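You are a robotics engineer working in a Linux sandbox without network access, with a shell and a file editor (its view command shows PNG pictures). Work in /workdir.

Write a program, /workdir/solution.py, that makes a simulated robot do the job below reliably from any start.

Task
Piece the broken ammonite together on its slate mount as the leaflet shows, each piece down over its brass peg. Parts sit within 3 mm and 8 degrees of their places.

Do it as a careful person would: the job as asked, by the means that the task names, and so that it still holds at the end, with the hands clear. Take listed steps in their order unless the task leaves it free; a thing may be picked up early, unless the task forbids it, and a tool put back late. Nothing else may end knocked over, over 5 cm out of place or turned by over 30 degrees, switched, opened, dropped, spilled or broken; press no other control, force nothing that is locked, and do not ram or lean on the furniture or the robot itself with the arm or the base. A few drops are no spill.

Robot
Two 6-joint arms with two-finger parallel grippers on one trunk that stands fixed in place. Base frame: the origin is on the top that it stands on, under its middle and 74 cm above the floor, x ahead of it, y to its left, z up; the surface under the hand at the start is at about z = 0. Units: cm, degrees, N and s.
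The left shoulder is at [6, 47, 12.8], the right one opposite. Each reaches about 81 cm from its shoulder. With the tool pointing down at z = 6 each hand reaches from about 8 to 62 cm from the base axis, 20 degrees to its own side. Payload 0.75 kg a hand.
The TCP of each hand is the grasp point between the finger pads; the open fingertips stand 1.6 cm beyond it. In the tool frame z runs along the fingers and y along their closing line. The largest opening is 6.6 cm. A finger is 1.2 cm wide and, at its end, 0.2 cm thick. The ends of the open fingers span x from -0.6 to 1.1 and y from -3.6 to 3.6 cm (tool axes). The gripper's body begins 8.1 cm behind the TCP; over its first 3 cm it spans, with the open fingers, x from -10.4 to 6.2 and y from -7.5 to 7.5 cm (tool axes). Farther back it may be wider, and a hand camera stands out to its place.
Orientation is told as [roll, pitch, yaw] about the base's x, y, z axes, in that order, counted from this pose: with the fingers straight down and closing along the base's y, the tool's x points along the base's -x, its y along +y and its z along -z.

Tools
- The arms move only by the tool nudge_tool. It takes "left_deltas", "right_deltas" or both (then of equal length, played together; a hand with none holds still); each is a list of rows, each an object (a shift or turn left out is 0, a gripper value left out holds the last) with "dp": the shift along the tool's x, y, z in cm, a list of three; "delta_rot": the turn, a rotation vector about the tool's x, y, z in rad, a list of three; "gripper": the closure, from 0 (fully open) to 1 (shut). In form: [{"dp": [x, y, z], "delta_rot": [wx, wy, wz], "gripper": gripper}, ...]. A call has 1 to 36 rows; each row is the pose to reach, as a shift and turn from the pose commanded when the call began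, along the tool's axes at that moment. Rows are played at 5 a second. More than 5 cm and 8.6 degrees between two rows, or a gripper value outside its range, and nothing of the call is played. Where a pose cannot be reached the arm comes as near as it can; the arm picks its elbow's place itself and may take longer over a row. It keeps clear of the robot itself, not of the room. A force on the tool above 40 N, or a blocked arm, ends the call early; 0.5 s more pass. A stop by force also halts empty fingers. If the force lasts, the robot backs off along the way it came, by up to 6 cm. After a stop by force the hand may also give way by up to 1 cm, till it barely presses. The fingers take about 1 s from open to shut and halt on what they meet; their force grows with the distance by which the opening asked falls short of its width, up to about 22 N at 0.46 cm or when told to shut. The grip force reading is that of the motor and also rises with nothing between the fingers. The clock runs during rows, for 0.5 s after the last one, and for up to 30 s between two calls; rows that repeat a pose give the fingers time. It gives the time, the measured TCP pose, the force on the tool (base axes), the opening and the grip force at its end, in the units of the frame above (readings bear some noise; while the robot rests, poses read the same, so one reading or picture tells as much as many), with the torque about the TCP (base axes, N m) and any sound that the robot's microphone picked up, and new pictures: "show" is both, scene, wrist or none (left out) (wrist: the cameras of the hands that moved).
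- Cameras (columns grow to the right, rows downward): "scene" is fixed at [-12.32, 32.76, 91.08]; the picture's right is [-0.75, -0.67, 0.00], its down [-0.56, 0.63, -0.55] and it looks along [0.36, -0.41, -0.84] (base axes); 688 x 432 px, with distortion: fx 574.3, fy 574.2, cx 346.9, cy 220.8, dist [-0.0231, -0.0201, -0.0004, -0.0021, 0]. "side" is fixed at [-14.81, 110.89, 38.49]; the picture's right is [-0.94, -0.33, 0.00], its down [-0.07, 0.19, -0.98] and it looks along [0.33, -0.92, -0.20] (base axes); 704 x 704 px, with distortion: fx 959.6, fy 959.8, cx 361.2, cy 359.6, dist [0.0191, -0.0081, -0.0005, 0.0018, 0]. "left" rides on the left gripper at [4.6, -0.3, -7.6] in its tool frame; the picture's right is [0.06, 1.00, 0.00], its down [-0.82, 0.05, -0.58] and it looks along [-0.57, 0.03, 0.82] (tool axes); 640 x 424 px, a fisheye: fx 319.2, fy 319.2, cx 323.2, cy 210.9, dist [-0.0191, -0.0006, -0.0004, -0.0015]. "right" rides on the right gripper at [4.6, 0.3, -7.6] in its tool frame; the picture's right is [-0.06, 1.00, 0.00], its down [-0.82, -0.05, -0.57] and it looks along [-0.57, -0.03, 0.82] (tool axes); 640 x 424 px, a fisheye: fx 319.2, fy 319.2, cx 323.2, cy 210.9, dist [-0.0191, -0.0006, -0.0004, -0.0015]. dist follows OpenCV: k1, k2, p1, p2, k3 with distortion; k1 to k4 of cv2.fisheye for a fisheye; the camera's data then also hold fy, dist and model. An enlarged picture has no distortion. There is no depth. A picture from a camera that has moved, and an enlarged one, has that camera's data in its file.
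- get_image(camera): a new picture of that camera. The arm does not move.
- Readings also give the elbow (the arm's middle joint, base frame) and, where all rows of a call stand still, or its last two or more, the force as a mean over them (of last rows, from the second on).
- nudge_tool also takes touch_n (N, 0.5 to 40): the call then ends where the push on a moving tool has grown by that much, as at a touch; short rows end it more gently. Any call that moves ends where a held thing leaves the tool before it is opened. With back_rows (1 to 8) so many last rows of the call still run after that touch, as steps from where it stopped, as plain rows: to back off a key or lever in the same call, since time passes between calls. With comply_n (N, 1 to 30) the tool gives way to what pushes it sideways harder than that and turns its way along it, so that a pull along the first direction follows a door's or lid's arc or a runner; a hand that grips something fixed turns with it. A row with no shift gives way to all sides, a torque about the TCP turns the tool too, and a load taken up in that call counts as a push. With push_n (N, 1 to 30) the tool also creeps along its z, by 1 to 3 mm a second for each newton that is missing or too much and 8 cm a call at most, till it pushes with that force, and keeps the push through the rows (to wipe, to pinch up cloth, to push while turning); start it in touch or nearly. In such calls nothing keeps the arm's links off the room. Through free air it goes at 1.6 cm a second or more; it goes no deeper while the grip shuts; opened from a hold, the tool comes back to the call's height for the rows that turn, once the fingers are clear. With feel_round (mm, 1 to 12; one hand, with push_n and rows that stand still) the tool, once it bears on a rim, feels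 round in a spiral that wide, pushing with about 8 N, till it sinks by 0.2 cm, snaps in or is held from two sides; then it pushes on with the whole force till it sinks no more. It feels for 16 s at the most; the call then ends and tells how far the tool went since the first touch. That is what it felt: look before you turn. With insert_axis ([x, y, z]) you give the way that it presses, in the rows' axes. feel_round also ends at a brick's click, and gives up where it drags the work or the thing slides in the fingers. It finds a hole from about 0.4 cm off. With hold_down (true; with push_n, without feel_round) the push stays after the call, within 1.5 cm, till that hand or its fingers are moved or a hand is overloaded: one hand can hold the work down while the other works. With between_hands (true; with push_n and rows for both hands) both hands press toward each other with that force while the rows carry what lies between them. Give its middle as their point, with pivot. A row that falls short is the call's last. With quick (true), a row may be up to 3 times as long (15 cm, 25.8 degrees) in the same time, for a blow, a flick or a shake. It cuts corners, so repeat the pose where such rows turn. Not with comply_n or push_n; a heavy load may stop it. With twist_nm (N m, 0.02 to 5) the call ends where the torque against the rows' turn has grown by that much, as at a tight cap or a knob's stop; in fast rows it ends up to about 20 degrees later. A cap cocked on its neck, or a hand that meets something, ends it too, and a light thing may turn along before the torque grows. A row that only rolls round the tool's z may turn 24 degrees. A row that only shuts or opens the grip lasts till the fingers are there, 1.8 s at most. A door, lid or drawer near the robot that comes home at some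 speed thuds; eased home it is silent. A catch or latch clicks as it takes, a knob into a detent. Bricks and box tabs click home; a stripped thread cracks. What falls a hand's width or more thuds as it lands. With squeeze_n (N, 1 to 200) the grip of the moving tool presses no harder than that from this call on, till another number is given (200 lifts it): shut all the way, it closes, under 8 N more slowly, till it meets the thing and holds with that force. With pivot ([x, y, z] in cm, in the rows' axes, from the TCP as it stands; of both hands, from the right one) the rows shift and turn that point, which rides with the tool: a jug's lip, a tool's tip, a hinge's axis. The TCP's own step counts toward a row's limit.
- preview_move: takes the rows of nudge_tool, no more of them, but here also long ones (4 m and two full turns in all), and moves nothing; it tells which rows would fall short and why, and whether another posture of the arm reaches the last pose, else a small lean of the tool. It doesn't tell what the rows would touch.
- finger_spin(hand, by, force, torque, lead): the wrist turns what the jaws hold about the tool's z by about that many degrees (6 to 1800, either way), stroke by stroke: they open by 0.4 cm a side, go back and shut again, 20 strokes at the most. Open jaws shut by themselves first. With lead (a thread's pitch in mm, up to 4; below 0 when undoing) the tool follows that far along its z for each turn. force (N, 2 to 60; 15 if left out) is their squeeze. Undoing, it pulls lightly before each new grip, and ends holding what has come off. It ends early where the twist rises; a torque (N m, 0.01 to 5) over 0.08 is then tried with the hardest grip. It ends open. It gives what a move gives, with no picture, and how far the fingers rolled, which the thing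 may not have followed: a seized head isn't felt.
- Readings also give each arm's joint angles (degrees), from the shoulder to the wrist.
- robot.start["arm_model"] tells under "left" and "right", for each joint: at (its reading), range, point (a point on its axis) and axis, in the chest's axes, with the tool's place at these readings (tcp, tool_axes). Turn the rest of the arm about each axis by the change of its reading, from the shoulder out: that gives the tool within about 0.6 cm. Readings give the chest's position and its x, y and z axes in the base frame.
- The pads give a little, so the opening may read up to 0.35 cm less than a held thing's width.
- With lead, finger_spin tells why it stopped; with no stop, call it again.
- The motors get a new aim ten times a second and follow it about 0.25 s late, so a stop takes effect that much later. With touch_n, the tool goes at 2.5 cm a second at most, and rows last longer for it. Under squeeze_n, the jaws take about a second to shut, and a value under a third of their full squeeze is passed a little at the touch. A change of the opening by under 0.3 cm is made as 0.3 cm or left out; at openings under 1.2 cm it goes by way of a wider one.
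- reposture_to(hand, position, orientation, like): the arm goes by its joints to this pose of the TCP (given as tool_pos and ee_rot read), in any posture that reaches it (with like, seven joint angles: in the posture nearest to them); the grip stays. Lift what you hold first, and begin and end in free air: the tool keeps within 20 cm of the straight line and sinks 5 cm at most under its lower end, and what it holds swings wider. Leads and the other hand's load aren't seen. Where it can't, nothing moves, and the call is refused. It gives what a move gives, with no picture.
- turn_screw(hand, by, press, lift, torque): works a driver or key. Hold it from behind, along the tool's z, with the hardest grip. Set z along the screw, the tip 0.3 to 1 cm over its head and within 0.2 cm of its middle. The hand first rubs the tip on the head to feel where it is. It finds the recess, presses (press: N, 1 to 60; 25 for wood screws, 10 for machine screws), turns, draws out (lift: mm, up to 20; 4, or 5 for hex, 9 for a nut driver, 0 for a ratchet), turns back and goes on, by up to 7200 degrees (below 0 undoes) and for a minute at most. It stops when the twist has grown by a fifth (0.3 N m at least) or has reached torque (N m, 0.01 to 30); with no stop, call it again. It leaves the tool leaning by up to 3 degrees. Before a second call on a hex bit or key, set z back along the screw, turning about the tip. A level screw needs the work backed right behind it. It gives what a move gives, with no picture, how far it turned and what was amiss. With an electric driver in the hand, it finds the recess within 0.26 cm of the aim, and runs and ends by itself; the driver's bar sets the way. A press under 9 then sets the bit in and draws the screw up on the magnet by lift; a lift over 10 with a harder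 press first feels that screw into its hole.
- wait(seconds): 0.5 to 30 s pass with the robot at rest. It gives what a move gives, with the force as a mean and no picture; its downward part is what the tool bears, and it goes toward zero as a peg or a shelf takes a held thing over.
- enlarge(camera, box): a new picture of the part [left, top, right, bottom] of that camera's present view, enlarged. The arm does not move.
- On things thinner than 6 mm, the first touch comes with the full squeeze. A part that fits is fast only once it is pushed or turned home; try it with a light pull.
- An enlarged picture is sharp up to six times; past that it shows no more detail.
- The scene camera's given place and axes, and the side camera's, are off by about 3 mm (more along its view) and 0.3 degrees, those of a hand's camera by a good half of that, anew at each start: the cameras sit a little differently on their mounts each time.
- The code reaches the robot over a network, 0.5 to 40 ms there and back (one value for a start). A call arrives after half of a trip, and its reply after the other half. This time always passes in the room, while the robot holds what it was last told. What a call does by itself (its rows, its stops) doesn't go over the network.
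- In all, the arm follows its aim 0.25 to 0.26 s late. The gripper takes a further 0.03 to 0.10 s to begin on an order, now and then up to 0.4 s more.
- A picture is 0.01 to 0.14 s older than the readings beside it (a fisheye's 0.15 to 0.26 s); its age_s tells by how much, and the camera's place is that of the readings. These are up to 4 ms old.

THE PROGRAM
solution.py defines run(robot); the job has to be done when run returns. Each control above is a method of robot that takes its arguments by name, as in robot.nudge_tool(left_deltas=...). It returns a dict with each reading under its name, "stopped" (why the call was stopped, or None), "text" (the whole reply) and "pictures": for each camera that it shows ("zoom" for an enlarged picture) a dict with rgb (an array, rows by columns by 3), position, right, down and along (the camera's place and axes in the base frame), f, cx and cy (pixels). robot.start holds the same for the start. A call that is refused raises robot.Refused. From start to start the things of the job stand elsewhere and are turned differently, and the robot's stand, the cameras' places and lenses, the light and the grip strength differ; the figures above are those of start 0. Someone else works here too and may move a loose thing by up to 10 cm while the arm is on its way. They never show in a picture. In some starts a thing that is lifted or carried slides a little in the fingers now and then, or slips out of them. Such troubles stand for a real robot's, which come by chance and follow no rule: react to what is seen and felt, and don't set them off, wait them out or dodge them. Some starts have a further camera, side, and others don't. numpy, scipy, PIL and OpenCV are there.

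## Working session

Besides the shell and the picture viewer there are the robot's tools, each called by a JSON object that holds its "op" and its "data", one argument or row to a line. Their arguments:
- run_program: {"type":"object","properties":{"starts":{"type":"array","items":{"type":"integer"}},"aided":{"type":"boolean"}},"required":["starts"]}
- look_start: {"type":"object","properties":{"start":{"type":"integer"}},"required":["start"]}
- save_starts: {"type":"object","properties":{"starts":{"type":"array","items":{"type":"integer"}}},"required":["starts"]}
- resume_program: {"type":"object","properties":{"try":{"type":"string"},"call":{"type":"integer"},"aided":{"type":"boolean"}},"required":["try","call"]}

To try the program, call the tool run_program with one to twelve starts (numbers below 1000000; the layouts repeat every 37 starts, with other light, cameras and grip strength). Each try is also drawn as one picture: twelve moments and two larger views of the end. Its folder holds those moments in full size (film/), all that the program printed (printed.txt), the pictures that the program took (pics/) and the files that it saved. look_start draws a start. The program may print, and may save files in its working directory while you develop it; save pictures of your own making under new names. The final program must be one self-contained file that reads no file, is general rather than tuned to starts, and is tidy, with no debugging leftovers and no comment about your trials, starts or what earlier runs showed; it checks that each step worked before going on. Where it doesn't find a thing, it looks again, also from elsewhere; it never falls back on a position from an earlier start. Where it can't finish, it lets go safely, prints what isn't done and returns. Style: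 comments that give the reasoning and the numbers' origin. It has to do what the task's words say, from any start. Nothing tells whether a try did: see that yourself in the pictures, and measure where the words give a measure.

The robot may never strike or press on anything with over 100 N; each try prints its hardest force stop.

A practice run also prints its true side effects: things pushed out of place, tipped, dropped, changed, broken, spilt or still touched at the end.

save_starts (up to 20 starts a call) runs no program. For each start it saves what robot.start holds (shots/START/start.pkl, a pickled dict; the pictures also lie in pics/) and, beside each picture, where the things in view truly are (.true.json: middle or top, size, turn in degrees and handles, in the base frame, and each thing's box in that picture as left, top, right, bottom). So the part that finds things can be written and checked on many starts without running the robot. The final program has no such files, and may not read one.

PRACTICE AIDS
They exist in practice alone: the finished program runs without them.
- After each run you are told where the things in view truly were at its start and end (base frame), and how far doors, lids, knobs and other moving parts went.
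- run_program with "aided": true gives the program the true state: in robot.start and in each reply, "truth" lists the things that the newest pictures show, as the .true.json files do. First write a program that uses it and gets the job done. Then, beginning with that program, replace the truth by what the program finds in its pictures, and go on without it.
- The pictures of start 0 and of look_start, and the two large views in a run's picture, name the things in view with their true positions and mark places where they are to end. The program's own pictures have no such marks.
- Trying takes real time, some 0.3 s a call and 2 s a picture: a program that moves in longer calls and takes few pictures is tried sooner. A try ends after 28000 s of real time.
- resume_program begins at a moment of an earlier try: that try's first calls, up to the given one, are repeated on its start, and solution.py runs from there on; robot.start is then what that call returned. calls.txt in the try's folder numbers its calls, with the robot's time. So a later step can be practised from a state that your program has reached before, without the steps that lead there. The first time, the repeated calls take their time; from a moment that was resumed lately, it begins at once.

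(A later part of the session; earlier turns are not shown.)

```bash
cd /workdir && cat src/e_job.py
```

```text
# ------------------------------------------------------------------------------------- the job

# Where a hand goes to look the table over: ahead, and to its own side.  A view takes in about
# 20 by 45 cm.  The second round is made only for what the first has missed.
PIECE_LOOKOUTS = [[(14, 24), (25, 22), (36, 26), (37, 39), (24, 37)],
                  [(14, 42), (30, 56), (46, 40), (42, 20), (34, 4), (23, 2), (14, 8)]]
MOUNT_LOOKOUTS = [(27, 5), (20, -6), (33, 12), (19, 18), (32, 30)]
# Calibration views of the mount, spread over each wrist joint's range: the tool's roll, its lean
# toward the shoulder and sideways (degrees), and its distance.
CALIBRATION_VIEWS = [(-130, 20, 0, 13), (-65, 10, 18, 11), (0, 30, 0, 16), (0, 5, 0, 9),
                     (65, 10, -18, 11), (130, 20, 0, 13)]
UNCALIBRATED = spread_of(3, [5, 5, 20])         # the readings' errors, from the robot's data sheet
LEVEL = spread_of([1, 1, 0.5], [0.1, 0.1, 15])
# Merits of a piece's fit: the right pose gives about 0.95, a look-alike 0.8 at the most.
SURE, LIKELY = 0.82, 0.62
# Offsets at which a piece is tried if it won't go down: the socket's catch is about 0.2 cm.
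PEG_SEARCH = [(0, 0), (0, 0), (-0.1, 0), (0, -0.1), (0.1, 0), (0, 0.1), (-0.15, -0.1), (0.15, 0.1)]
STANDOFF = shift(z=-6)  # this far back along the fingers they are clear of any piece
STEPS_PER_PIECE, SURVEYS = 16, 8


def levelled(pose, z=None):
    return level_pose(pose[0, 3], pose[1, 3], pose[2, 3] if z is None else z, yaw_of(pose))


def apart(k, one, other):
    """How far any point of piece k is moved between two poses."""
    return norm(apply(one, ROUGH[k]) - apply(other, ROUGH[k])).max()


class Job:
    def __init__(self, robot):
        self.robot = robot
        self.arms = [Arm(robot, "right"), Arm(robot, "left")]
        self.arm = None         # the one at work; the other waits at its own side
        self.mount = None
        self.mount_in_doubt = False
        self.loose = {}         # piece -> where it was last seen
        self.seated = set()
        self.held = None        # the pose of the piece in the hand, in the tool frame
        self.failed = []        # the grips that have failed in a row
        self.surveys = 0

    @property
    def unseated(self):
        return [k for k in range(PIECES) if k not in self.seated]

    # ---- moving about

    @property
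    def free_air(self):
        """The height above which nothing is in the way, not even a piece that stands on end."""
        tops = [apply(pose, ROUGH[k])[..., 2].max() + 1.5 for k, pose in self.loose.items()]
        return max([CARRY_HEIGHT] + tops)

    def travel(self, goal, hanging=FINGERTIP + 0.5):
        """Take the tool up, across and down to the goal, with this much hanging below it."""
        start, end = (raised(pose, self.free_air + hanging) for pose in (self.arm.pose, goal))
        # While it turns, the gripper's body keeps off the leaflet and the trunk as at both ends.
        far = max(overhang(start), overhang(end), 0 if self.mount is None else far_edge(self.mount))
        near = min(7, *(apply(pose, BODY)[:, 0].min() for pose in (start, end)))
        # It turns at an easy lean, and that way round which keeps the last joint within its range.
        heading, *_, roll = self.arm.joints_for(end) - self.arm.joints_for(start)
        poses = [start]
        for target, swing in ((eased(start), 0), (eased(end), heading - roll), (end, 0)):
            for pose in line(poses[-1], target, 3, 7.5 * DEG, swing):
                ahead = max(0, near - apply(pose, BODY)[:, 0].min()) - max(0, overhang(pose) - far)
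                poses.append(shift(ahead) @ pose)
        self.arm.move(*poses, goal)

    @staticmethod
    def waiting_pose(arm):
        return shift(arm.shoulder[0] + 27, arm.shoulder[1], 24) @ DOWN

    def use(self, arm):
        if self.arm not in (None, arm):
            self.travel(self.waiting_pose(self.arm))
        self.arm = arm

    def look_from(self, ahead, aside):
        self.travel(shift(ahead, aside * np.sign(self.arm.shoulder[1]), 22) @ DOWN)
        return self.arm.look()

    def look_at(self, point, roll, lean, sway, distance, back=1):
        """A view of a point; the tool leans farther toward the shoulder where it must to reach."""
        heading = math.atan2(*(point - self.arm.shoulder)[1::-1])
        for extra in range(30):
            pose = (level_pose(*point, heading) @ shift(-extra / 2) @ turn(y=-(lean + extra) * DEG)
                    @ turn(x=sway * DEG) @ DOWN @ turn(z=roll * DEG) @ shift(back, 0, -distance))
            if self.arm.reaches(pose):
                break
        self.travel(pose)
        return self.arm.look()

    # ---- finding things

    def search_mount(self, spread):
        for lookout in MOUNT_LOOKOUTS:
            view = self.look_from(*lookout)
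            fit = find_mount(view, self.seated, spread)
            if fit:
                return view, fit
        raise Setback("the mount's outlines are not to be seen")

    def calibrate(self):
        """Calibrate both arms on the mount.  The first also settles where the mount is."""
        for arm in self.arms:
            arm.errors = np.zeros(len(UNKNOWNS))
            arm.reposture(self.waiting_pose(arm))
        for arm in self.arms:
            self.use(arm)
            view, fit = self.search_mount(UNCALIBRATED)
            sightings, leeway = [(arm.joints, view.pose, fit)], 0.001
            if arm is self.arms[0]:
                self.mount, leeway = levelled(fit.pose, SLATE_TOP), 5
            self.mount, misfit = arm.calibrate(sightings, self.mount, leeway)
            for angles in CALIBRATION_VIEWS[::1 if arm.joints[5] < 0 else -1]:
                view = self.look_at(self.mount[:3, 3], *angles)
                fit = MountFit(view, self.mount, (), self.mount[:3, 3], spread_of(1, 3),
                               (12, 12, 8, 5, 3, 2))
                fit = fit if fit.good else find_mount(view, (), UNCALIBRATED)
                if fit:
                    sightings.append((arm.joints, view.pose, fit))
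                    self.mount, misfit = arm.calibrate(sightings, self.mount, leeway)
            note('calibrated', arm.side, len(sightings), misfit, self.mount[:2, 3], yaw_of(self.mount) / DEG, arm.errors / UNKNOWNS)  #DEV
            if len(sightings) < 5 or misfit > 7:
                raise Setback("the views of the mount do not agree")
        # The arms agree with each other only if the mount has stayed put all the while.
        self.use(self.arms[0])
        view = self.look_at(self.mount[:3, 3], 0, 15, 0, 14)
        fit = MountFit(view, self.mount, (), self.mount[:3, 3], spread_of(0.1, 0.3), (5, 3, 2))
        if not fit.good:
            raise Setback("the mount was moved meanwhile")

    @property
    def ammonite(self):
        return mount_bodies(self.mount, self.seated, pegs=False)

    def astray(self, k, pose):
        """A mark-down for a pose that floats over a board or is sunk in the ground or the ammonite.
        A piece looks much like its neighbour in size seen from nearer or farther, which would
        do just that."""
        points = apply(pose, ROUGH[k])
        on_slate = (abs(apply(inv(self.mount), points)[..., :2]) < SLATE_HALF - 0.5).all(-1)
        gap = (points[..., 2] - SLATE_TOP * on_slate).min()
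        floating = 0 if on_slate.any() else gap - BOARD_TOP
        to_spine = min(norm(rings.mean(1) - points.mean((0, 1))).min() for rings in self.ammonite)
        return 0.3 * max(0, floating - 0.4, -gap - 0.4, HALF_WIDTH[k] + 0.3 - to_spine)

    def candidates(self, view, kinds, attitudes):
        """What may be loose pieces in a view, as (merit, k, pose)."""
        found = []
        for k, guess in spot_pieces(view, kinds, attitudes, view.pose[:2, 3] + [12, 0], 20):
            for windows in (FROM_AFAR, FROM_CLOSE):     # a board's wooden rim can mislead the first
                pose, share = fit_piece([view], k, guess, spread_of(1, [8, 8, 15]), windows)
                found.append((merit_of([view], k, pose, share) - self.astray(k, pose), k, pose))
        return found

    def table_views(self):
        for lookouts in PIECE_LOOKOUTS:
            for arm in sorted(self.arms, key=lambda arm: arm is not self.arm):
                self.use(arm)
                for lookout in lookouts:
                    yield self.look_from(*lookout).without(self.ammonite, 2)

    def survey(self, fallen=()):
        """Look the table over until every loose piece is found, each at a place of its own."""
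        self.surveys += 1
        if self.surveys > SURVEYS:
            raise Setback("it is nowhere to be seen")
        found = []
        for view in self.table_views():
            found += self.candidates(view, self.unseated, UPRIGHT)
            found += self.candidates(view, fallen, TUMBLED) if fallen else []
            places, sure = {}, 0
            for merit, k, pose in sorted(found, key=FIRST, reverse=True):
                taken = any(norm((pose @ MIDDLE[k] - other @ MIDDLE[j])[:2, 3])
                            < HALF_WIDTH[j] + HALF_WIDTH[k] - 0.3 for j, other in places.items())
                if merit > (SURE if k in self.loose else LIKELY) and k not in places and not taken:
                    places[k] = pose
                    sure += merit > SURE
            note('survey', self.arm.side, sure, *[f'{k}:{m[:3, 3]}' for k, m in sorted(places.items())])  #DEV
            if sure == len(self.unseated):
                break
        self.loose.update(places)

    def sight(self, k, whole):
        """The merit and pose of piece k in views from several sides: at its last place, or else
        among the shapes round about that are not other pieces, or else on top of the ammonite."""
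        views, last = [view.without(self.ammonite, 2) for view in whole], self.loose[k]
        merit, pose = locate(views, k, [(view, last) for view in views])
        if merit < SURE:
            for j in set(self.loose) - {k}:
                other, share = fit_piece(views, j, self.loose[j], spread_of(1, 15))
                if share > SURE:
                    views = [view.without([apply(other, ROUGH[j])], 2) for view in views]
            merit, pose = locate(views, k, [(view, last) for view in views])
        for attitudes in (UPRIGHT, TUMBLED):
            if merit < SURE:
                guesses = [(view, guess) for view in views
                           for _, guess in spot_pieces(view, [k], attitudes, last[:2, 3], 14)]
                merit, pose = max((merit, pose), locate(views, k, guesses), key=FIRST)
        if merit < SURE:
            guesses = [fitted(views, k, guess, (5, 5, 3, 3, 2))[1]
                       for guess in spot_on_ammonite(views, k, self.mount)]
            bare_merit, on_top = best_fit(whole, k, guesses + [pose, last], FROM_CLOSE)
            note('on top?', float(merit), float(bare_merit), on_top[:3, 3], self.astray(k, on_top))  #DEV
            if bare_merit > max(merit, LIKELY):     # against more shell, one edge in seven is lost
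                against_shell = in_sight(whole, k, on_top) - in_sight(views, k, on_top)
                merit, pose = bare_merit + against_shell / 7, on_top
        if tilt_of(pose) < 20 * DEG:     # a small tilt is mostly the fit's error
            flat, share = fit_piece(views, k, levelled(pose), LEVEL)
            pose = flat if merit_of(views, k, flat, share) > merit - 0.06 else pose
        note('sight', k, float(merit), pose[:3, 3], 'tilt', tilt_of(pose) / DEG, 'roll', math.atan2(pose[2, 1], pose[2, 2]) / DEG, 'moved', apart(k, pose, last))  #DEV
        keep('held', k=k, pose=pose)  #DEV
        # A poor fit still counts where it bears out what was seen before.
        return merit - self.astray(k, pose) + (SURE - LIKELY) * (apart(k, pose, last) < 0.7), pose

    def search(self, k):
        """Look from three sides at the piece's last place, then at the ammonite, and then look the
        whole table over."""
        for place in (self.loose[k] @ MIDDLE[k], self.mount @ POLE) if k in self.loose else ():
            rolls = (-110, 0, 110) if self.arm.joints[5] < 0 else (110, 0, -110)
            views = [self.look_at(place[:3, 3], roll, 10, 0, 16, back=4.5) for roll in rolls]
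            merit, pose = self.sight(k, views)
            if merit > LIKELY:
                self.loose[k] = pose
            if merit > SURE:
                return
        self.survey([k])

    def examine(self, k):
        """Plan the next step, and fix the piece's pose from two sides on the way down to it."""
        for _ in range(4):
            if k not in self.loose:
                raise Setback("it has not been seen")
            expected = self.loose[k]
            step = Planner(self.mount, self.seated, self.loose, k).plan(self.arms, self.failed)
            note('PLAN', k, step.arm.side, 'lean', lean_of(expected @ step.tool) / DEG, 'opening', step.opening, *(['seat'] if step.place is None else [step.place[:3, 3], 'tilt', tilt_of(step.place) / DEG]))  #DEV
            self.use(step.arm)
            self.travel(expected @ step.tool @ STANDOFF @ shift(0, 4, -3))
            first = self.arm.look()
            self.arm.move(expected @ step.tool @ STANDOFF)
            merit, pose = self.sight(k, [first, self.arm.look()])
            if merit < SURE:
                self.search(k)
                continue
            self.loose[k] = pose
            if apart(k, pose, expected) < 1.5:
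                return step
        raise Setback("its pose is not the same from one look to the next")

    def check_hold(self, k, among_others=False):
        """Update `held`, for the piece may have slid in the fingers.  Gives the view."""
        if self.arm.opening < HALF_WIDTH[k]:
            raise Setback("it is not in the fingers")
        view, tool = self.arm.look(), self.arm.pose
        if among_others:
            view = view.without(mount_bodies(self.mount, self.seated), 4)
        pose, share = fit_piece([view], k, self.piece, spread_of(0.02, 0.2), (3, 2, 2))
        s0, expected = share, self.piece  #DEV
        # It may have been turned a little as the pads closed, or have swung or slid between them.
        far, loose = (20, 12, 7, 5, 3, 2, 2), spread_of(0.5, [2, 10, 5])
        guesses = [(np.eye(4), spread_of(0.1, [0.3, 0.3, 3]), far)]
        guesses += [(turn(y=pitch * DEG), loose, far) for pitch in (0, -15, 15, -30, 30)]
        guesses += [(jolt, loose, FROM_CLOSE) for jolt in jolts(20, spread_of(0.1, [2, 5, 2]))]
        for slip, spread, windows in guesses:
            if share > (0.88 if windows is far else 0.75):
                break
            guess = tool @ PAD @ slip @ inv(PAD) @ self.held
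            other, other_share = fit_piece([view], k, guess, spread, windows)
            if other_share > share + 0.06:
                pose, share = other, other_share
        note('in hand', self.arm.opening, to_twist(inv(expected) @ pose) / spread_of(1, 1), float(s0), float(share))  #DEV
        keep('held', k=k, pose=pose)  #DEV
        if share < 0.5:
            raise Setback("what the fingers hold does not look like it")
        self.held = inv(tool) @ pose
        return view.without([apply(pose, ROUGH[k])], 6)

    def sits(self, k, seat):
        view = self.arm.look().without(mount_bodies(self.mount, self.seated), 3)
        pose, share = fit_piece([view], k, seat, spread_of(0.15, 1.5), (5, 3, 2, 2))
        note('sits', k, to_twist(inv(seat) @ pose) / spread_of(1, 1), float(share))  #DEV
        keep('sits', k=k, pose=pose, seat=seat)  #DEV
        return share > 0.78 and norm(pose[:3, 3] - seat[:3, 3]) < 0.45

    def inspect(self):
        """Strike off any seated piece in whose place the slate shows."""
        view = self.look_at(self.mount[:3, 3], 0, 0, 0, 14)
        for k in sorted(self.seated):
            own = view.cover([apply(self.mount @ SEAT[k], ROUGH[k])]) & view.clear
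            own = cv2.erode(own.astype(np.uint8), disc(3)) > 0
            own &= ~view.cover(mount_bodies(self.mount, self.seated - {k}))
            bare = (view.warm[own] < -0.9).sum()
            note('inspect', k, bare, own.sum())  #DEV
            if bare > 20 + 0.35 * own.sum():
                self.seated.remove(k)
                self.loose[k] = self.mount @ SEAT[k]

    # ---- handling a piece

    @property
    def piece(self):
        return self.arm.pose @ self.held

    def move_piece(self, *poses, **options):
        self.arm.move(*(pose @ inv(self.held) for pose in poses), **options)

    def carry_over(self, k, pose):
        tool = pose @ inv(self.held)
        hanging = max(tool[2, 3] - lowest(k, pose), self.arm.pose[2, 3] - lowest(k, self.piece))
        self.travel(shift(z=max(0, CARRY_HEIGHT - lowest(k, pose))) @ tool, hanging)

    def pick(self, k, step):
        arm, lying = self.arm, self.loose[k]
        tool = lying @ step.tool
        tips = apply(tool, np.array(fingers(step.opening))[:, 0])[..., 2].min()
        tool = tool @ shift(z=-max(0, lowest(k, lying) + 0.3 - tips))
        arm.grip(step.opening)
        arm.move(tool @ shift(z=-HEIGHT[k] - 0.3))
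        arm.move(tool, stride=1, free=False)
        note('at grasp', (inv(tool) @ arm.pose)[:3, 3], arm.opening)  #DEV
        if norm(arm.pose[:3, 3] - tool[:3, 3]) > 0.7 * HALF_WIDTH[k]:
            raise Setback("the fingers did not get down beside it")
        arm.grip(0)
        # The fingers centre the piece between them and leave it lying as it was otherwise.
        self.held = inv(arm.pose) @ lying
        self.held[1, 3] += ((inv(step.tool) - self.held) @ MIDDLE[k])[1, 3]
        try:
            self.check_hold(k)
        except Setback:     # whatever it is, it is not to be lifted
            self.let_go(k)
            raise
        arm.move(shift(z=1.5) @ arm.pose, stride=0.8)

    def let_go(self, k):
        """Take the push off, open no wider than the next whorl allows, and draw the fingers back."""
        arm = self.arm
        arm.move(arm.pose, free=False)
        self.loose[k], self.held = self.piece, None
        arm.grip(arm.opening + 0.9 + 0.08 * k)
        if abs(arm.pose[2, 1]) > 0.7:   # a tipped piece sinks off the lower finger as that slides out
            self.loose[k] = levelled(self.loose[k], SLATE_TOP)
            arm.move(shift(*-2 * HALF_WIDTH[k] * arm.pose[:2, 2]) @ arm.pose, stride=0.3, free=False)
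        clear = arm.pose @ STANDOFF
        arm.move(clear, shift(z=1) @ clear, stride=0.8)
        arm.grip(FULL_OPENING)

    def lay_down(self, k, place):
        self.move_piece(shift(z=0.8) @ place, stride=2)
        self.move_piece(shift(z=-0.2) @ place, stride=0.4, free=False)
        note('laid', to_twist(inv(place) @ self.piece) / spread_of(1, 1), (self.piece - place)[2, 3])  #DEV
        self.let_go(k)

    def find_seat(self, k):
        """The seat's pose as this arm sees it.  The piece is held near it, at the places where most
        of the outlines show beside it."""
        view = self.check_hold(k)
        camera = inv(self.piece) @ view.pose
        lines, seat = apply(self.mount, LINE_POINTS), self.mount @ SEAT[k]
        lookouts = []
        for along, across in itertools.product((0, -2, 2), (0, -3, 3, -5.5, 5.5)):
            pose = raised(seat @ shift(along, across), CARRY_HEIGHT)
            view.pose = pose @ camera
            free = view.clear & ~view.cover(mount_bodies(self.mount, self.seated), 3)
            showing = inside(free, view.project(lines)) & (norm(lines - seat[:3, 3]) < 12)
            if self.arm.reaches(pose @ inv(self.held)):
                lookouts.append((min(showing.sum(), 70) - math.hypot(along, across), pose))
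        # Glare and shadow can blot out lines, so the later looks ask for less.
        for enough, (_, pose) in zip((0.75, 0.6, 0.5), sorted(lookouts, key=FIRST, reverse=True)):
            self.carry_over(k, pose)
            fit = MountFit(self.check_hold(k), self.mount, self.seated, seat[:3, 3],
                           spread_of([0.3, 0.3, 0.05], [0.15, 0.15, 0.7]))
            note('mount', fit.hits, fit.expected, to_twist(inv(seat) @ fit.pose @ SEAT[k]) / spread_of(1, 1))  #DEV
            self.mount_in_doubt = fit.hits < 15 or fit.share < enough
            if not self.mount_in_doubt:
                self.mount = levelled(fit.pose, SLATE_TOP)
                return fit.pose @ SEAT[k]
        raise Setback("its seat is not to be seen where it was, or not within reach")

    def seat_piece(self, k):
        """Put the held piece down over its peg and let go."""
        arm, seat = self.arm, self.find_seat(k)
        drift = np.zeros(2)     # friction takes the hand aside on its way down, much alike each time
        for offset in PEG_SEARCH:
            # The piece comes down a little outward of its place, where the gap between the broken
            # faces is wider, and moves in just above the peg.
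            over = seat @ shift(*(offset - drift), PEG_HEIGHT + 0.35)
            self.move_piece(over @ shift(0, -0.7, HEIGHT[k]), over @ shift(0, -0.7, 0.25), stride=1.5)
            self.check_hold(k, among_others=True)
            self.move_piece(over, stride=0.4)
            for good_enough in (0.06, 0.07, 0.09, 0.11, 0.13):
                error = (over - self.piece)[:3, 3]
                note('over', to_twist(inv(seat) @ self.piece) / spread_of(1, 1))  #DEV
                if norm(error[:2]) < good_enough:
                    break
                arm.trim(self.piece[:3, 3], error)
            above = self.piece
            arm.move(shift(z=(seat - above)[2, 3] - 0.35) @ arm.pose, stride=0.3, free=False)
            drift = np.clip((inv(seat) @ (self.piece - above))[:2, 3], -0.25, 0.25)
            note('down', to_twist(inv(seat) @ self.piece) / spread_of(1, 1))  #DEV
            self.check_hold(k, among_others=True)
            height = (self.piece - seat)[2, 3]
            if height < PEG_HEIGHT - 0.3:       # the peg is in the socket
                if height > 0.2:
                    arm.move(shift(z=-height - 0.35) @ arm.pose, stride=0.3, free=False)
                    note('pushed on', to_twist(inv(seat) @ self.piece) / spread_of(1, 1))  #DEV
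                self.let_go(k)
                if not self.sits(k, seat):
                    raise Setback("it does not seem to sit in its outline")
                self.loose[k] = self.mount @ SEAT[k]
                return
            note('BLOCKED')  #DEV
            arm.move(shift(z=0.6) @ arm.pose, stride=0.4)
        raise Setback("it does not go down over its peg")

    # ---- the course of the job

    def advance(self, k):
        """Take one step with piece k."""
        step = self.examine(k)
        if self.is_home(k):
            return
        self.failed.append(step)    # until it has worked
        self.pick(k, step)
        self.failed = []
        if step.place is None:
            self.seat_piece(k)
        else:
            self.carry_over(k, step.place)
            self.check_hold(k)
            self.lay_down(k, step.place)

    def is_home(self, k):
        """Lying flat this near to its place, a piece can only be down over its peg."""
        return k in self.loose and apart(k, self.loose[k], self.mount @ SEAT[k]) < 0.4

    def free_hand(self, k):
        """After a setback: rise, put a piece that is still held back where it came from, and open."""
        arm = self.arm
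        if self.held is not None and arm.opening < HALF_WIDTH[k]:
            self.loose[k], self.held = levelled(self.piece, SLATE_TOP), None    # it fell from here
        arm.move(raised(arm.pose, CARRY_HEIGHT + 3), stride=1.5, free=False)
        if self.held is not None:
            self.carry_over(k, self.loose[k])
            self.lay_down(k, self.loose[k])
        arm.grip(FULL_OPENING)

    def recover(self, k):
        """After a setback, empty the hand and find out how things stand."""
        self.free_hand(k)
        if self.arm.interrupted:        # it may have run into the mount
            self.mount_in_doubt = True
            self.arm.move(raised(self.arm.pose, 20), free=False)
            self.arm.reposture(self.arm.pose)
        if self.mount_in_doubt:
            self.mount_in_doubt = False
            self.mount = levelled(self.search_mount(LEVEL)[1].pose, SLATE_TOP)
            self.inspect()
        if len(self.failed) == 2:       # something else may have been put in the fingers' way
            self.survey([k])
        self.search(k)

    def attempt(self, what, action, *arguments, times=1):
        for _ in range(times):
            try:
                action(*arguments)
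                return True
            except (Setback, self.robot.Refused) as setback:
                note('SETBACK', what, setback)  #DEV
                print(f"{what}: {setback}")
        return False

    def work(self):
        if not self.attempt("calibration", self.calibrate, times=4):
            return
        self.attempt("survey", self.survey, times=2)
        steps = collections.Counter()
        while self.unseated and steps[self.unseated[0]] < STEPS_PER_PIECE:
            k = self.unseated[0]
            steps[k] += 1
            what = f"piece {k + 1}"
            if not (self.attempt(what, self.advance, k) or self.attempt(what, self.recover, k, times=4)):
                return
            if self.is_home(k):
                del self.loose[k]
                self.seated.add(k)
                self.failed = []
            if not self.unseated:
                self.attempt("last look", self.inspect, times=2)


def run(robot):
    job = Job(robot)
    job.work()
    job.attempt("withdrawing", job.use, None, times=3)
    if job.unseated:
        print("Not done: pieces", [k + 1 for k in job.unseated], "(1 is the smallest) are not seated.")
    else:
        print("All nine pieces sit on their pegs.")
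```

```bash
cd /workdir && cat src/b_vision.py
```

```text
# -------------------------------------------------------------------------------------- seeing

CELL, SHADOW = 0.2, 42      # the size of a map's cells, and how many a piece covers to each side
# A fit looks for edges within these shrinking windows (pixels); see edge_misses.
FROM_AFAR, FROM_CLOSE = (10, 7, 5, 3, 2, 2), (3, 3, 3, 3, 2, 2)


class View:
    """A picture with its camera.  `clear` marks the pixels that nothing known is covering."""

    def __init__(self, picture):
        self.rgb = picture["rgb"].astype(np.float32)
        self.focal = np.array([picture["f"], picture.get("fy", picture["f"])])
        self.centre = np.array([picture["cx"], picture["cy"]])
        self.model, self.dist = picture.get("model"), picture.get("dist")
        axes = np.array([picture["right"], picture["down"], picture["along"]]).T
        self.pose = shift(*picture["position"]) @ turn(*Rotation.from_matrix(axes).as_rotvec())
        self.clear = np.zeros(self.rgb.shape[:2], bool)
        self.clear[4:-4, 4:-4] = True
        if self.model == "fisheye":     # its corners are black
            rows, columns = np.indices(self.clear.shape)
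            radius = np.hypot(columns - self.centre[0], rows - self.centre[1])
            self.clear &= radius < 0.52 * self.clear.shape[1]
        # `warm` is 1 on shell, brass and wood and -1 on slate, felt and the table.  It goes by the
        # red that a pixel has beyond a grey one; the divide lies midway between the values measured
        # on shell and on felt.  What is burnt out has lost its colour, but is more likely shell.
        red, green, blue = cv2.split(cv2.GaussianBlur(self.rgb, (0, 0), 0.8))
        brightness = (red + green + blue) / 3 + 10
        grey = blue + brightness * np.percentile(((red - blue) / brightness)[self.clear], 15)
        warm = 2.5 * ((red - grey) / np.interp(brightness, [10, 120, 230], [12, 40, 44]) - 1)
        burnt = np.interp(red / np.percentile(red[self.clear], 99.9), [0.9, 0.97], [0, 1])
        warm = np.maximum(warm, burnt * (1.2 + np.maximum(red - grey, 0) / 40) - 1)
        self.warm = np.minimum(warm, 1).astype(np.float32)

    def project(self, points):
        x, y, z = np.moveaxis((points - self.pose[:3, 3]) @ self.pose[:3, :3], -1, 0)
        if self.model == "fisheye":
            off_axis = np.hypot(x, y) + 1e-9
            angle = np.minimum(np.arctan2(off_axis, z), 1.55)   # the polynomial folds back beyond
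            scale = angle * np.polyval(np.r_[self.dist[::-1], 1], angle ** 2) / off_axis
        else:
            scale = 1 / np.maximum(z, 0.1)
        x, y = x * scale, y * scale
        if self.model == "radial":
            k1, k2, p1, p2, k3 = self.dist
            r2 = np.minimum(x * x + y * y, 1.5)
            gain = 1 + r2 * (k1 + r2 * (k2 + r2 * k3))
            x, y = (x * gain + 2 * p1 * x * y + p2 * (r2 + 2 * x * x),
                    y * gain + 2 * p2 * x * y + p1 * (r2 + 2 * y * y))
        return np.stack([x, y], -1) * self.focal + self.centre

    def cover(self, bodies, margin=0):
        """The pixels that bodies (each given as rings) cover, widened by a margin in pixels."""
        mask = np.zeros(self.clear.shape, np.uint8)
        for rings in bodies:
            fill_rings(mask, self.project(rings))
        return cv2.dilate(mask, disc(margin)) > 0

    def without(self, bodies, margin):
        """The same view with these bodies masked out."""
        view = copy.copy(self)
        view.clear = self.clear & ~self.cover(bodies, margin)
        return view

    def laid_out(self, centre, extent, height):
        """`warm` and `clear` on a level plane, in cells, with room for a shadow beyond `extent`."""
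        steps = np.arange(-extent / CELL - SHADOW, extent / CELL + SHADOW) * CELL
        x, y = np.meshgrid(steps + centre[0], steps + centre[1])
        pixels = self.project(np.dstack([x, y, np.full(x.shape, height)]))
        clear = inside(self.clear, pixels)
        return sample(self.warm, pixels) * clear, clear

    def cast(self, points, height):
        """Where the rays through these points meet a level plane."""
        eye = self.pose[:3, 3]
        return eye[:2] + (points - eye)[..., :2] * (height - eye[2]) / (points - eye)[..., 2:]

    def shadow(self, k, pose):
        """The cells that piece k covers on the level plane through its middle."""
        middle = (pose @ MIDDLE[k])[:3, 3]
        cells = np.zeros((2 * SHADOW + 1, 2 * SHADOW + 1), np.uint8)
        fill_rings(cells, (self.cast(apply(pose, ROUGH[k]), middle[2]) - middle[:2]) / CELL + SHADOW)
        return cells


def disc(radius):
    return cv2.getStructuringElement(cv2.MORPH_ELLIPSE, (2 * radius + 1, 2 * radius + 1))


def fill_rings(mask, pixels):
    fixed = np.round(np.clip(pixels, -5000, 5000) * 16).astype(np.int32)
    for i in range(len(fixed) - 1):
        cv2.fillConvexPoly(mask, cv2.convexHull(fixed[i:i + 2].reshape(-1, 2)), 1, cv2.LINE_8, 4)


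def sample(image, pixels, method=cv2.INTER_LINEAR):
    pixels = pixels.astype(np.float32)
    return cv2.remap(image, pixels[..., 0], pixels[..., 1], method, borderMode=cv2.BORDER_REPLICATE)


def inside(mask, pixels):
    column, row = np.moveaxis(np.round(pixels).astype(int), -1, 0)
    within = (column >= 0) & (row >= 0) & (column < mask.shape[1]) & (row < mask.shape[0])
    return within & mask[row * within, column * within]


def best_peaks(response, offsets, window):
    """Place and strength of the best peak in each row; near peaks count for more than far ones."""
    left, middle, right = response[:, :-2], response[:, 1:-1], response[:, 2:]
    offsets = np.broadcast_to(offsets, response.shape)
    nearness = np.exp(-(offsets[:, 1:-1] / window) ** 2) * (abs(offsets[:, 1:-1]) <= window)
    merit = np.where((middle >= left) & (middle > right), middle * nearness, 0)
    at = np.arange(len(merit)), merit.argmax(1)
    between = 0.5 * (left[at] - right[at]) / np.minimum(left[at] - 2 * middle[at] + right[at], -1e-9)
    place = offsets[:, 1:-1][at] + np.clip(between, -1, 1) * (offsets[:, 1] - offsets[:, 0])
    return place, np.where(merit[at] > 0, middle[at], 0)


def pixel_slopes(view, pose, points, normals):
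    """How far the points move along their normals (pixels) for a small twist of their pose."""
    here = view.project(apply(pose, points))
    moved = np.array([apply(pose @ from_twist(step), points) for step in 1e-4 * np.eye(6)])
    return ((view.project(moved) - here) * normals).sum(-1).T / 1e-4


def robust_step(slopes, misses, scale, drift, spread):
    """The twist that best removes the misses, with the information that the misses hold.

    Misses beyond `scale` pixels lose their weight.  `drift` is the twist from the expected pose
    to the present one, `spread` the standard deviation of each of its six parts.
    """
    step, prior = np.zeros(6), np.diag(np.asarray(spread, float) ** -2)
    for _ in range(4):
        weights = 1 / (scale ** 2 + (misses - slopes @ step) ** 2)
        information = slopes.T @ (slopes * weights[:, None])
        step = np.linalg.solve(information + prior, slopes.T @ (weights * misses) - prior @ drift)
    return step, information


def spread_of(cm, degrees):
    return np.r_[np.broadcast_to(cm, 3), np.broadcast_to(degrees, 3) * DEG]


def mount_bodies(mount, seated, pegs=True):
    """All that stands on the slate: the core, the seated pieces and the bare pegs."""
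    bodies = [CORE] + [apply(SEAT[k], ROUGH[k]) for k in seated] + (PEGS if pegs else [])
    return [apply(mount, rings) for rings in bodies]


class MountFit:
    """The mount's pose, fitted to the white outlines in one view.

    The pose may differ from the guess by about `spread`, taken about the point `anchor`.
    """

    def __init__(self, view, guess, seated, anchor, spread, windows=(8, 5, 3, 2)):
        self.anchor = shift(*anchor)
        local = inv(self.anchor) @ guess
        points, ahead = apply(local, LINE_POINTS), apply(local, LINE_POINTS + 0.01 * LINE_ALONG)
        whiteness = view.rgb.min(2)
        pose, self.hits, self.share, self.information = self.anchor, 0, 0.0, np.zeros((6, 6))
        for window in windows:
            free = view.clear & ~view.cover(mount_bodies(pose @ local, seated), 3)
            pixels = view.project(apply(pose, points))
            seen = inside(free, pixels)
            self.expected = int(seen.sum())
            if self.expected < 5:
                self.hits, self.share = 0, 0.0
                break
            pixels = pixels[seen]
            along = view.project(apply(pose, ahead[seen])) - pixels
            normals = perpendicular(along)
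            # Profiles across the lines are sampled at a quarter of each line's width.
            stride = np.maximum(0.5, 25 * norm(along) * LINE_WIDTH[seen])
            offsets = stride[:, None] * np.arange(-2 * window - 8, 2 * window + 9)
            profiles = sample(whiteness, pixels[:, None] + offsets[..., None] * normals[:, None])
            ridges = gaussian_filter1d(profiles, 1.6, 1) - gaussian_filter1d(profiles, 3.6, 1)
            misses, strength = best_peaks(ridges, offsets, window)
            warm = sample(view.warm, (pixels + misses[:, None] * normals)[None])[0]
            found = (strength > 3) & (warm < 0.6)
            slopes = pixel_slopes(view, pose, points[seen][found], normals[found])
            step, self.information = robust_step(slopes, misses[found], window / 5,
                                                 to_twist(inv(self.anchor) @ pose), spread)
            pose = pose @ from_twist(step)
            self.hits = int((abs(misses[found] - slopes @ step) < 0.8).sum())
            self.share = self.hits / self.expected
        self.pose = pose @ local
        self.good = self.hits >= 20 and self.share > 0.75


def find_mount(view, seated, spread):
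    """Search a whole view for the outlines, at every turn.  Gives a good MountFit or None."""
    cell, corner, half = 0.25, np.array([-5.0, -55.0]), 56
    grid = np.stack(np.meshgrid(np.arange(300), np.arange(440)), -1) * cell + corner
    pixels = view.project(np.dstack([grid, np.full(grid.shape[:2], SLATE_TOP)]))
    thin = cv2.morphologyEx(view.rgb.min(2), cv2.MORPH_TOPHAT, disc(4))
    warm = view.warm > 0.6
    lines = np.clip(thin / 40 - 0.3, 0, 1) * (cv2.dilate(warm.astype(np.uint8), disc(1)) == 0)
    clear = inside(view.clear, pixels)
    lines = sample(cv2.GaussianBlur(lines, (0, 0), 1), pixels) * clear
    lines = cv2.GaussianBlur(lines, (0, 0), 1.2) - cv2.GaussianBlur(lines, (0, 0), 4)
    warm = sample(warm.astype(np.float32), pixels) * clear
    # The warm core has to stand inside the outlines; that rules out the leaflet's many lines.
    near_core = cv2.blur(warm, (45, 45))[half:-half, half:-half] > 0.05
    free = cKDTree(np.vstack([b.reshape(-1, 3) for b in mount_bodies(np.eye(4), seated)]))
    bare = LINE_POINTS[free.query(LINE_POINTS)[0] > 0.9] if seated else LINE_POINTS
    candidates = []
    for yaw in np.arange(0, 360, 5) * DEG:
        pattern = np.zeros((2 * half + 1, 2 * half + 1), np.float32)
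        columns, rows = np.round(apply(turn(z=yaw), bare)[:, :2].T / cell + half).astype(int)
        pattern[rows, columns] = 1
        _, score, _, place = cv2.minMaxLoc(correlate(lines, pattern) * near_core)
        candidates.append((score, yaw, *((np.array(place) + half) * cell + corner)))
    fits = [MountFit(view, level_pose(x, y, SLATE_TOP, yaw), seated, (x, y, SLATE_TOP), spread,
                     (12, 12, 8, 8, 5, 3, 2)) for _, yaw, x, y in sorted(candidates)[-14:]]
    return max((fit for fit in fits if fit.good), key=lambda fit: fit.hits * fit.share, default=None)


def contour_samples(view, k, pose):
    """Where a piece's edges should show: pixels, outward normals, points on the piece, and
    which of them lie on its silhouette (the others are the rims of its broken faces)."""
    rings = SHAPE[k]
    pixels = view.project(apply(pose, rings))
    origin = pixels.min((0, 1)) - 2
    size = (pixels.max((0, 1)) + 2 - origin).max()
    zoom = min(5, 700 / size)
    mask = np.zeros((int(size * zoom) + 2,) * 2, np.uint8)
    fill_rings(mask, (pixels - origin) * zoom)
    border = max(cv2.findContours(mask, cv2.RETR_EXTERNAL, cv2.CHAIN_APPROX_NONE)[0], key=len)
    border, stride = border[:, 0].astype(float), max(1, int(2.5 * zoom))
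    normals = perpendicular(gaussian_filter1d(border, 4, 0, order=1, mode="wrap")[::stride])
    edge = gaussian_filter1d(border, 2, 0, mode="wrap")[::stride] / zoom + origin
    points = rings.reshape(-1, 3)[cKDTree(pixels.reshape(-1, 2)).query(edge)[1]]
    silhouette, outer = cKDTree(edge), len(edge)
    eye = apply(inv(pose), view.pose[:3, 3])
    for end, outward in ((0, -1), (-1, 1)):
        facing = outward * np.cross(rings[end, -1] - rings[end, 0], [0, 0, 1])
        if facing @ (eye - rings[end, 0]) > 0:
            apart = silhouette.query(pixels[end, 1:-1])[0] > 5
            edge = np.r_[edge, pixels[end, 1:-1][apart]]
            normals = np.r_[normals, perpendicular(pixels[end, 2:] - pixels[end, :-2])[apart]]
            points = np.r_[points, rings[end, 1:-1][apart]]
    seen = inside(view.clear, edge)
    return edge[seen], normals[seen], points[seen], (np.arange(len(edge)) < outer)[seen]


def edge_misses(view, edge, normals, outer, window):
    """How far along its normal each edge really lies, and whether one was found."""
    offsets = np.arange(-window - 3, window + 3.01, 0.5)
    across = edge[:, None] + offsets[:, None] * normals[:, None]
    if window > 3:      # from afar only the end of the warm colour is safe; ribs would mislead
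        cooling = -gaussian_filter1d(sample(view.warm, across), 2, 1, order=1)
        misses, strength = best_peaks(cooling, offsets, window)
        found = outer & (strength > 0.1)
    else:
        slope = gaussian_filter1d(sample(view.rgb, across, cv2.INTER_CUBIC), 1.5, 1, order=1)
        contrast = np.sqrt((slope ** 2).mean(2) + 2 * (slope[..., 0] - slope[..., 2]) ** 2)
        misses, strength = best_peaks(contrast, offsets, window)
        found = strength > 2
    return misses, found & inside(view.clear, edge + misses[:, None] * normals)


def fit_piece(views, k, pose, spread, windows=FROM_AFAR):
    """Fit piece k to its edges in the views.  Gives its pose and the share of edges that match."""
    expected, share = pose, 0.0
    for window in windows:
        slopes, misses, count = [np.zeros((0, 6))], [np.zeros(0)], 0
        for view in views:
            edge, normals, points, outer = contour_samples(view, k, pose)
            if len(edge):
                miss, found = edge_misses(view, edge, normals, outer, window)
                slopes.append(pixel_slopes(view, pose, points[found], normals[found]))
                misses.append(miss[found])
                count += len(edge)
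        if count < 20:
            return pose, 0.0
        slopes, misses = np.vstack(slopes), np.concatenate(misses)
        step, _ = robust_step(slopes, misses, window / 3, to_twist(inv(expected) @ pose), spread)
        pose = pose @ from_twist(step)
        share = (abs(misses - slopes @ step) < 0.9).sum() / count
    return pose, share


def jolts(count, spread):
    """Small random poses.  A fit can catch on a rib or a shadow; a jolt shakes it loose."""
    return map(from_twist, np.random.default_rng(0).normal(size=(count, 6)) * spread)


def turns_of(k, attitudes):
    """Poses of piece k about its middle: these attitudes at every heading."""
    return [turn(z=yaw * DEG) @ attitude @ inv(MIDDLE[k])
            for attitude in attitudes for yaw in range(0, 360, 12)]


def correlate(image, pattern):
    return cv2.matchTemplate(image, pattern.astype(np.float32), cv2.TM_CCORR)


def spot_pieces(view, kinds, attitudes, centre, extent):
    """Rough (k, pose) guesses for the warm shapes within `extent` of a point.

    The view is laid out on a level plane, and matched with the shadows that pieces of these kinds
    and attitudes would throw on it from the camera.
    """
    plane = 2.7         # about the height of a lying piece's middle
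    warm, clear = view.laid_out(centre, extent, plane)
    # Burnt-out ribs are filled in; the boards' wooden rims, narrower than any piece, are wiped out.
    warm = np.where(warm > -0.5, cv2.morphologyEx(warm, cv2.MORPH_CLOSE, disc(3)), warm)
    warm = cv2.morphologyEx(warm, cv2.MORPH_OPEN, disc(3)) * clear
    shapes = (warm[SHADOW:-SHADOW, SHADOW:-SHADOW] > 0.5).astype(np.uint8)
    guesses = []
    for left, top, width, height, area in cv2.connectedComponentsWithStats(shapes)[2][1:]:
        if not 2.5 < area * CELL ** 2 < 200:
            continue
        patch = warm[top:top + height + 2 * SHADOW, left:left + width + 2 * SHADOW]
        cells = np.dstack(np.meshgrid(range(left, left + width), range(top, top + height)))
        places = cells.reshape(-1, 2) * CELL - extent + centre
        middle = places.mean(0)
        trials = [(k, shift(*middle, plane) @ pose) for k in kinds for pose in turns_of(k, attitudes)]
        scores = []
        for k, pose in trials:
            body = view.shadow(k, pose)
            rim = cv2.dilate(body, disc(2)) - body
            scores.append(correlate(patch, body / max(body.sum(), 1) - rim / max(rim.sum(), 1)))
        scores = np.reshape(scores, (len(trials), -1)) / 2
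        while scores.max() > 0.5:
            distance = norm(places - places[scores.max(0).argmax()])
            near, best = np.where(distance < 1.5, scores, 0), []
            for i in np.argsort(-near.max(1)):
                k, pose = trials[i]
                if near[i].max() < near.max() - 0.25 or len(best) == 16:
                    break
                if all(k != j or angle_between(pose, other) > 35 * DEG for j, other in best):
                    best.append((k, shift(*places[near[i].argmax()] - middle) @ pose))
            guesses += best
            scores[:, distance < 2.2] = 0
    return guesses


def spot_on_ammonite(views, k, mount):
    """Rough poses for a piece that has fallen on the ammonite, which is masked out in the views.

    Being of the same colour, it shows only where it hides the slate between and beside the whorls.
    So the best poses are those that cover the most warmth, and no slate, in all views together.
    The place is found first, then the attitude.
    """
    centre = (mount @ POLE @ shift(z=3.4))[:3, 3]
    for extent, attitudes in ((11, UPRIGHT), (4, TUMBLED)):
        steps = np.arange(1 - extent, extent - 1, extent / 20)
        places = centre + np.stack(np.meshgrid(steps, steps, np.linspace(-1.5, 1.5, 11)), -1)
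        places = places.reshape(len(steps), -1, 3)
        maps = [(view, view.laid_out(centre, extent, centre[2])[0],
                 (view.cast(places, centre[2]) - centre[:2] + extent) / CELL) for view in views]
        found = []
        for pose in turns_of(k, attitudes):
            scores = sum(sample(correlate(warm, view.shadow(k, shift(*centre) @ pose)), cells)
                         for view, warm, cells in maps)
            found.append((scores.max(), shift(*places.reshape(-1, 3)[scores.argmax()]) @ pose))
        poses = [pose for _, pose in sorted(found, key=FIRST, reverse=True)]
        centre = (poses[0] @ MIDDLE[k])[:3, 3]
    return poses[:80]


def in_sight(views, k, pose):
    return np.mean([inside(view.clear, view.project(apply(pose, ROUGH[k]))) for view in views])


def merit_of(views, k, pose, share):
    """The share of matching edges, marked down by as much of the piece as is out of sight."""
    return share * (0.6 + 0.4 * in_sight(views, k, pose))


def fitted(views, k, pose, windows=FROM_AFAR):
    """The (merit, pose) of a loose piece, fitted from a rough pose."""
    pose, share = fit_piece(views, k, pose, spread_of(1, 15), windows)
    return merit_of(views, k, pose, share), pose


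def best_fit(views, k, poses, windows):
    """The best (merit, pose) of piece k in the views, from several rough poses."""
    def shaken(best):
        for jolt in jolts(10, spread_of(0.15, 8)):
            if best[0] < 0.9:
                pose = best[1] @ MIDDLE[k] @ jolt @ inv(MIDDLE[k])
                best = max(best, fitted(views, k, pose, windows[1:3] + FROM_CLOSE[2:]), key=FIRST)
        return best

    found = sorted((fitted(views, k, pose, windows) for pose in poses), key=FIRST)
    return max(map(shaken, found[-3:]), key=FIRST, default=(0.0, None))


def locate(views, k, guesses):
    """The best (merit, pose) of piece k in all the views, from (view, pose) guesses."""
    found = sorted((fitted([view], k, pose) for view, pose in guesses), key=FIRST)
    return best_fit(views, k, [pose for _, pose in found[-10:]], FROM_AFAR)
```

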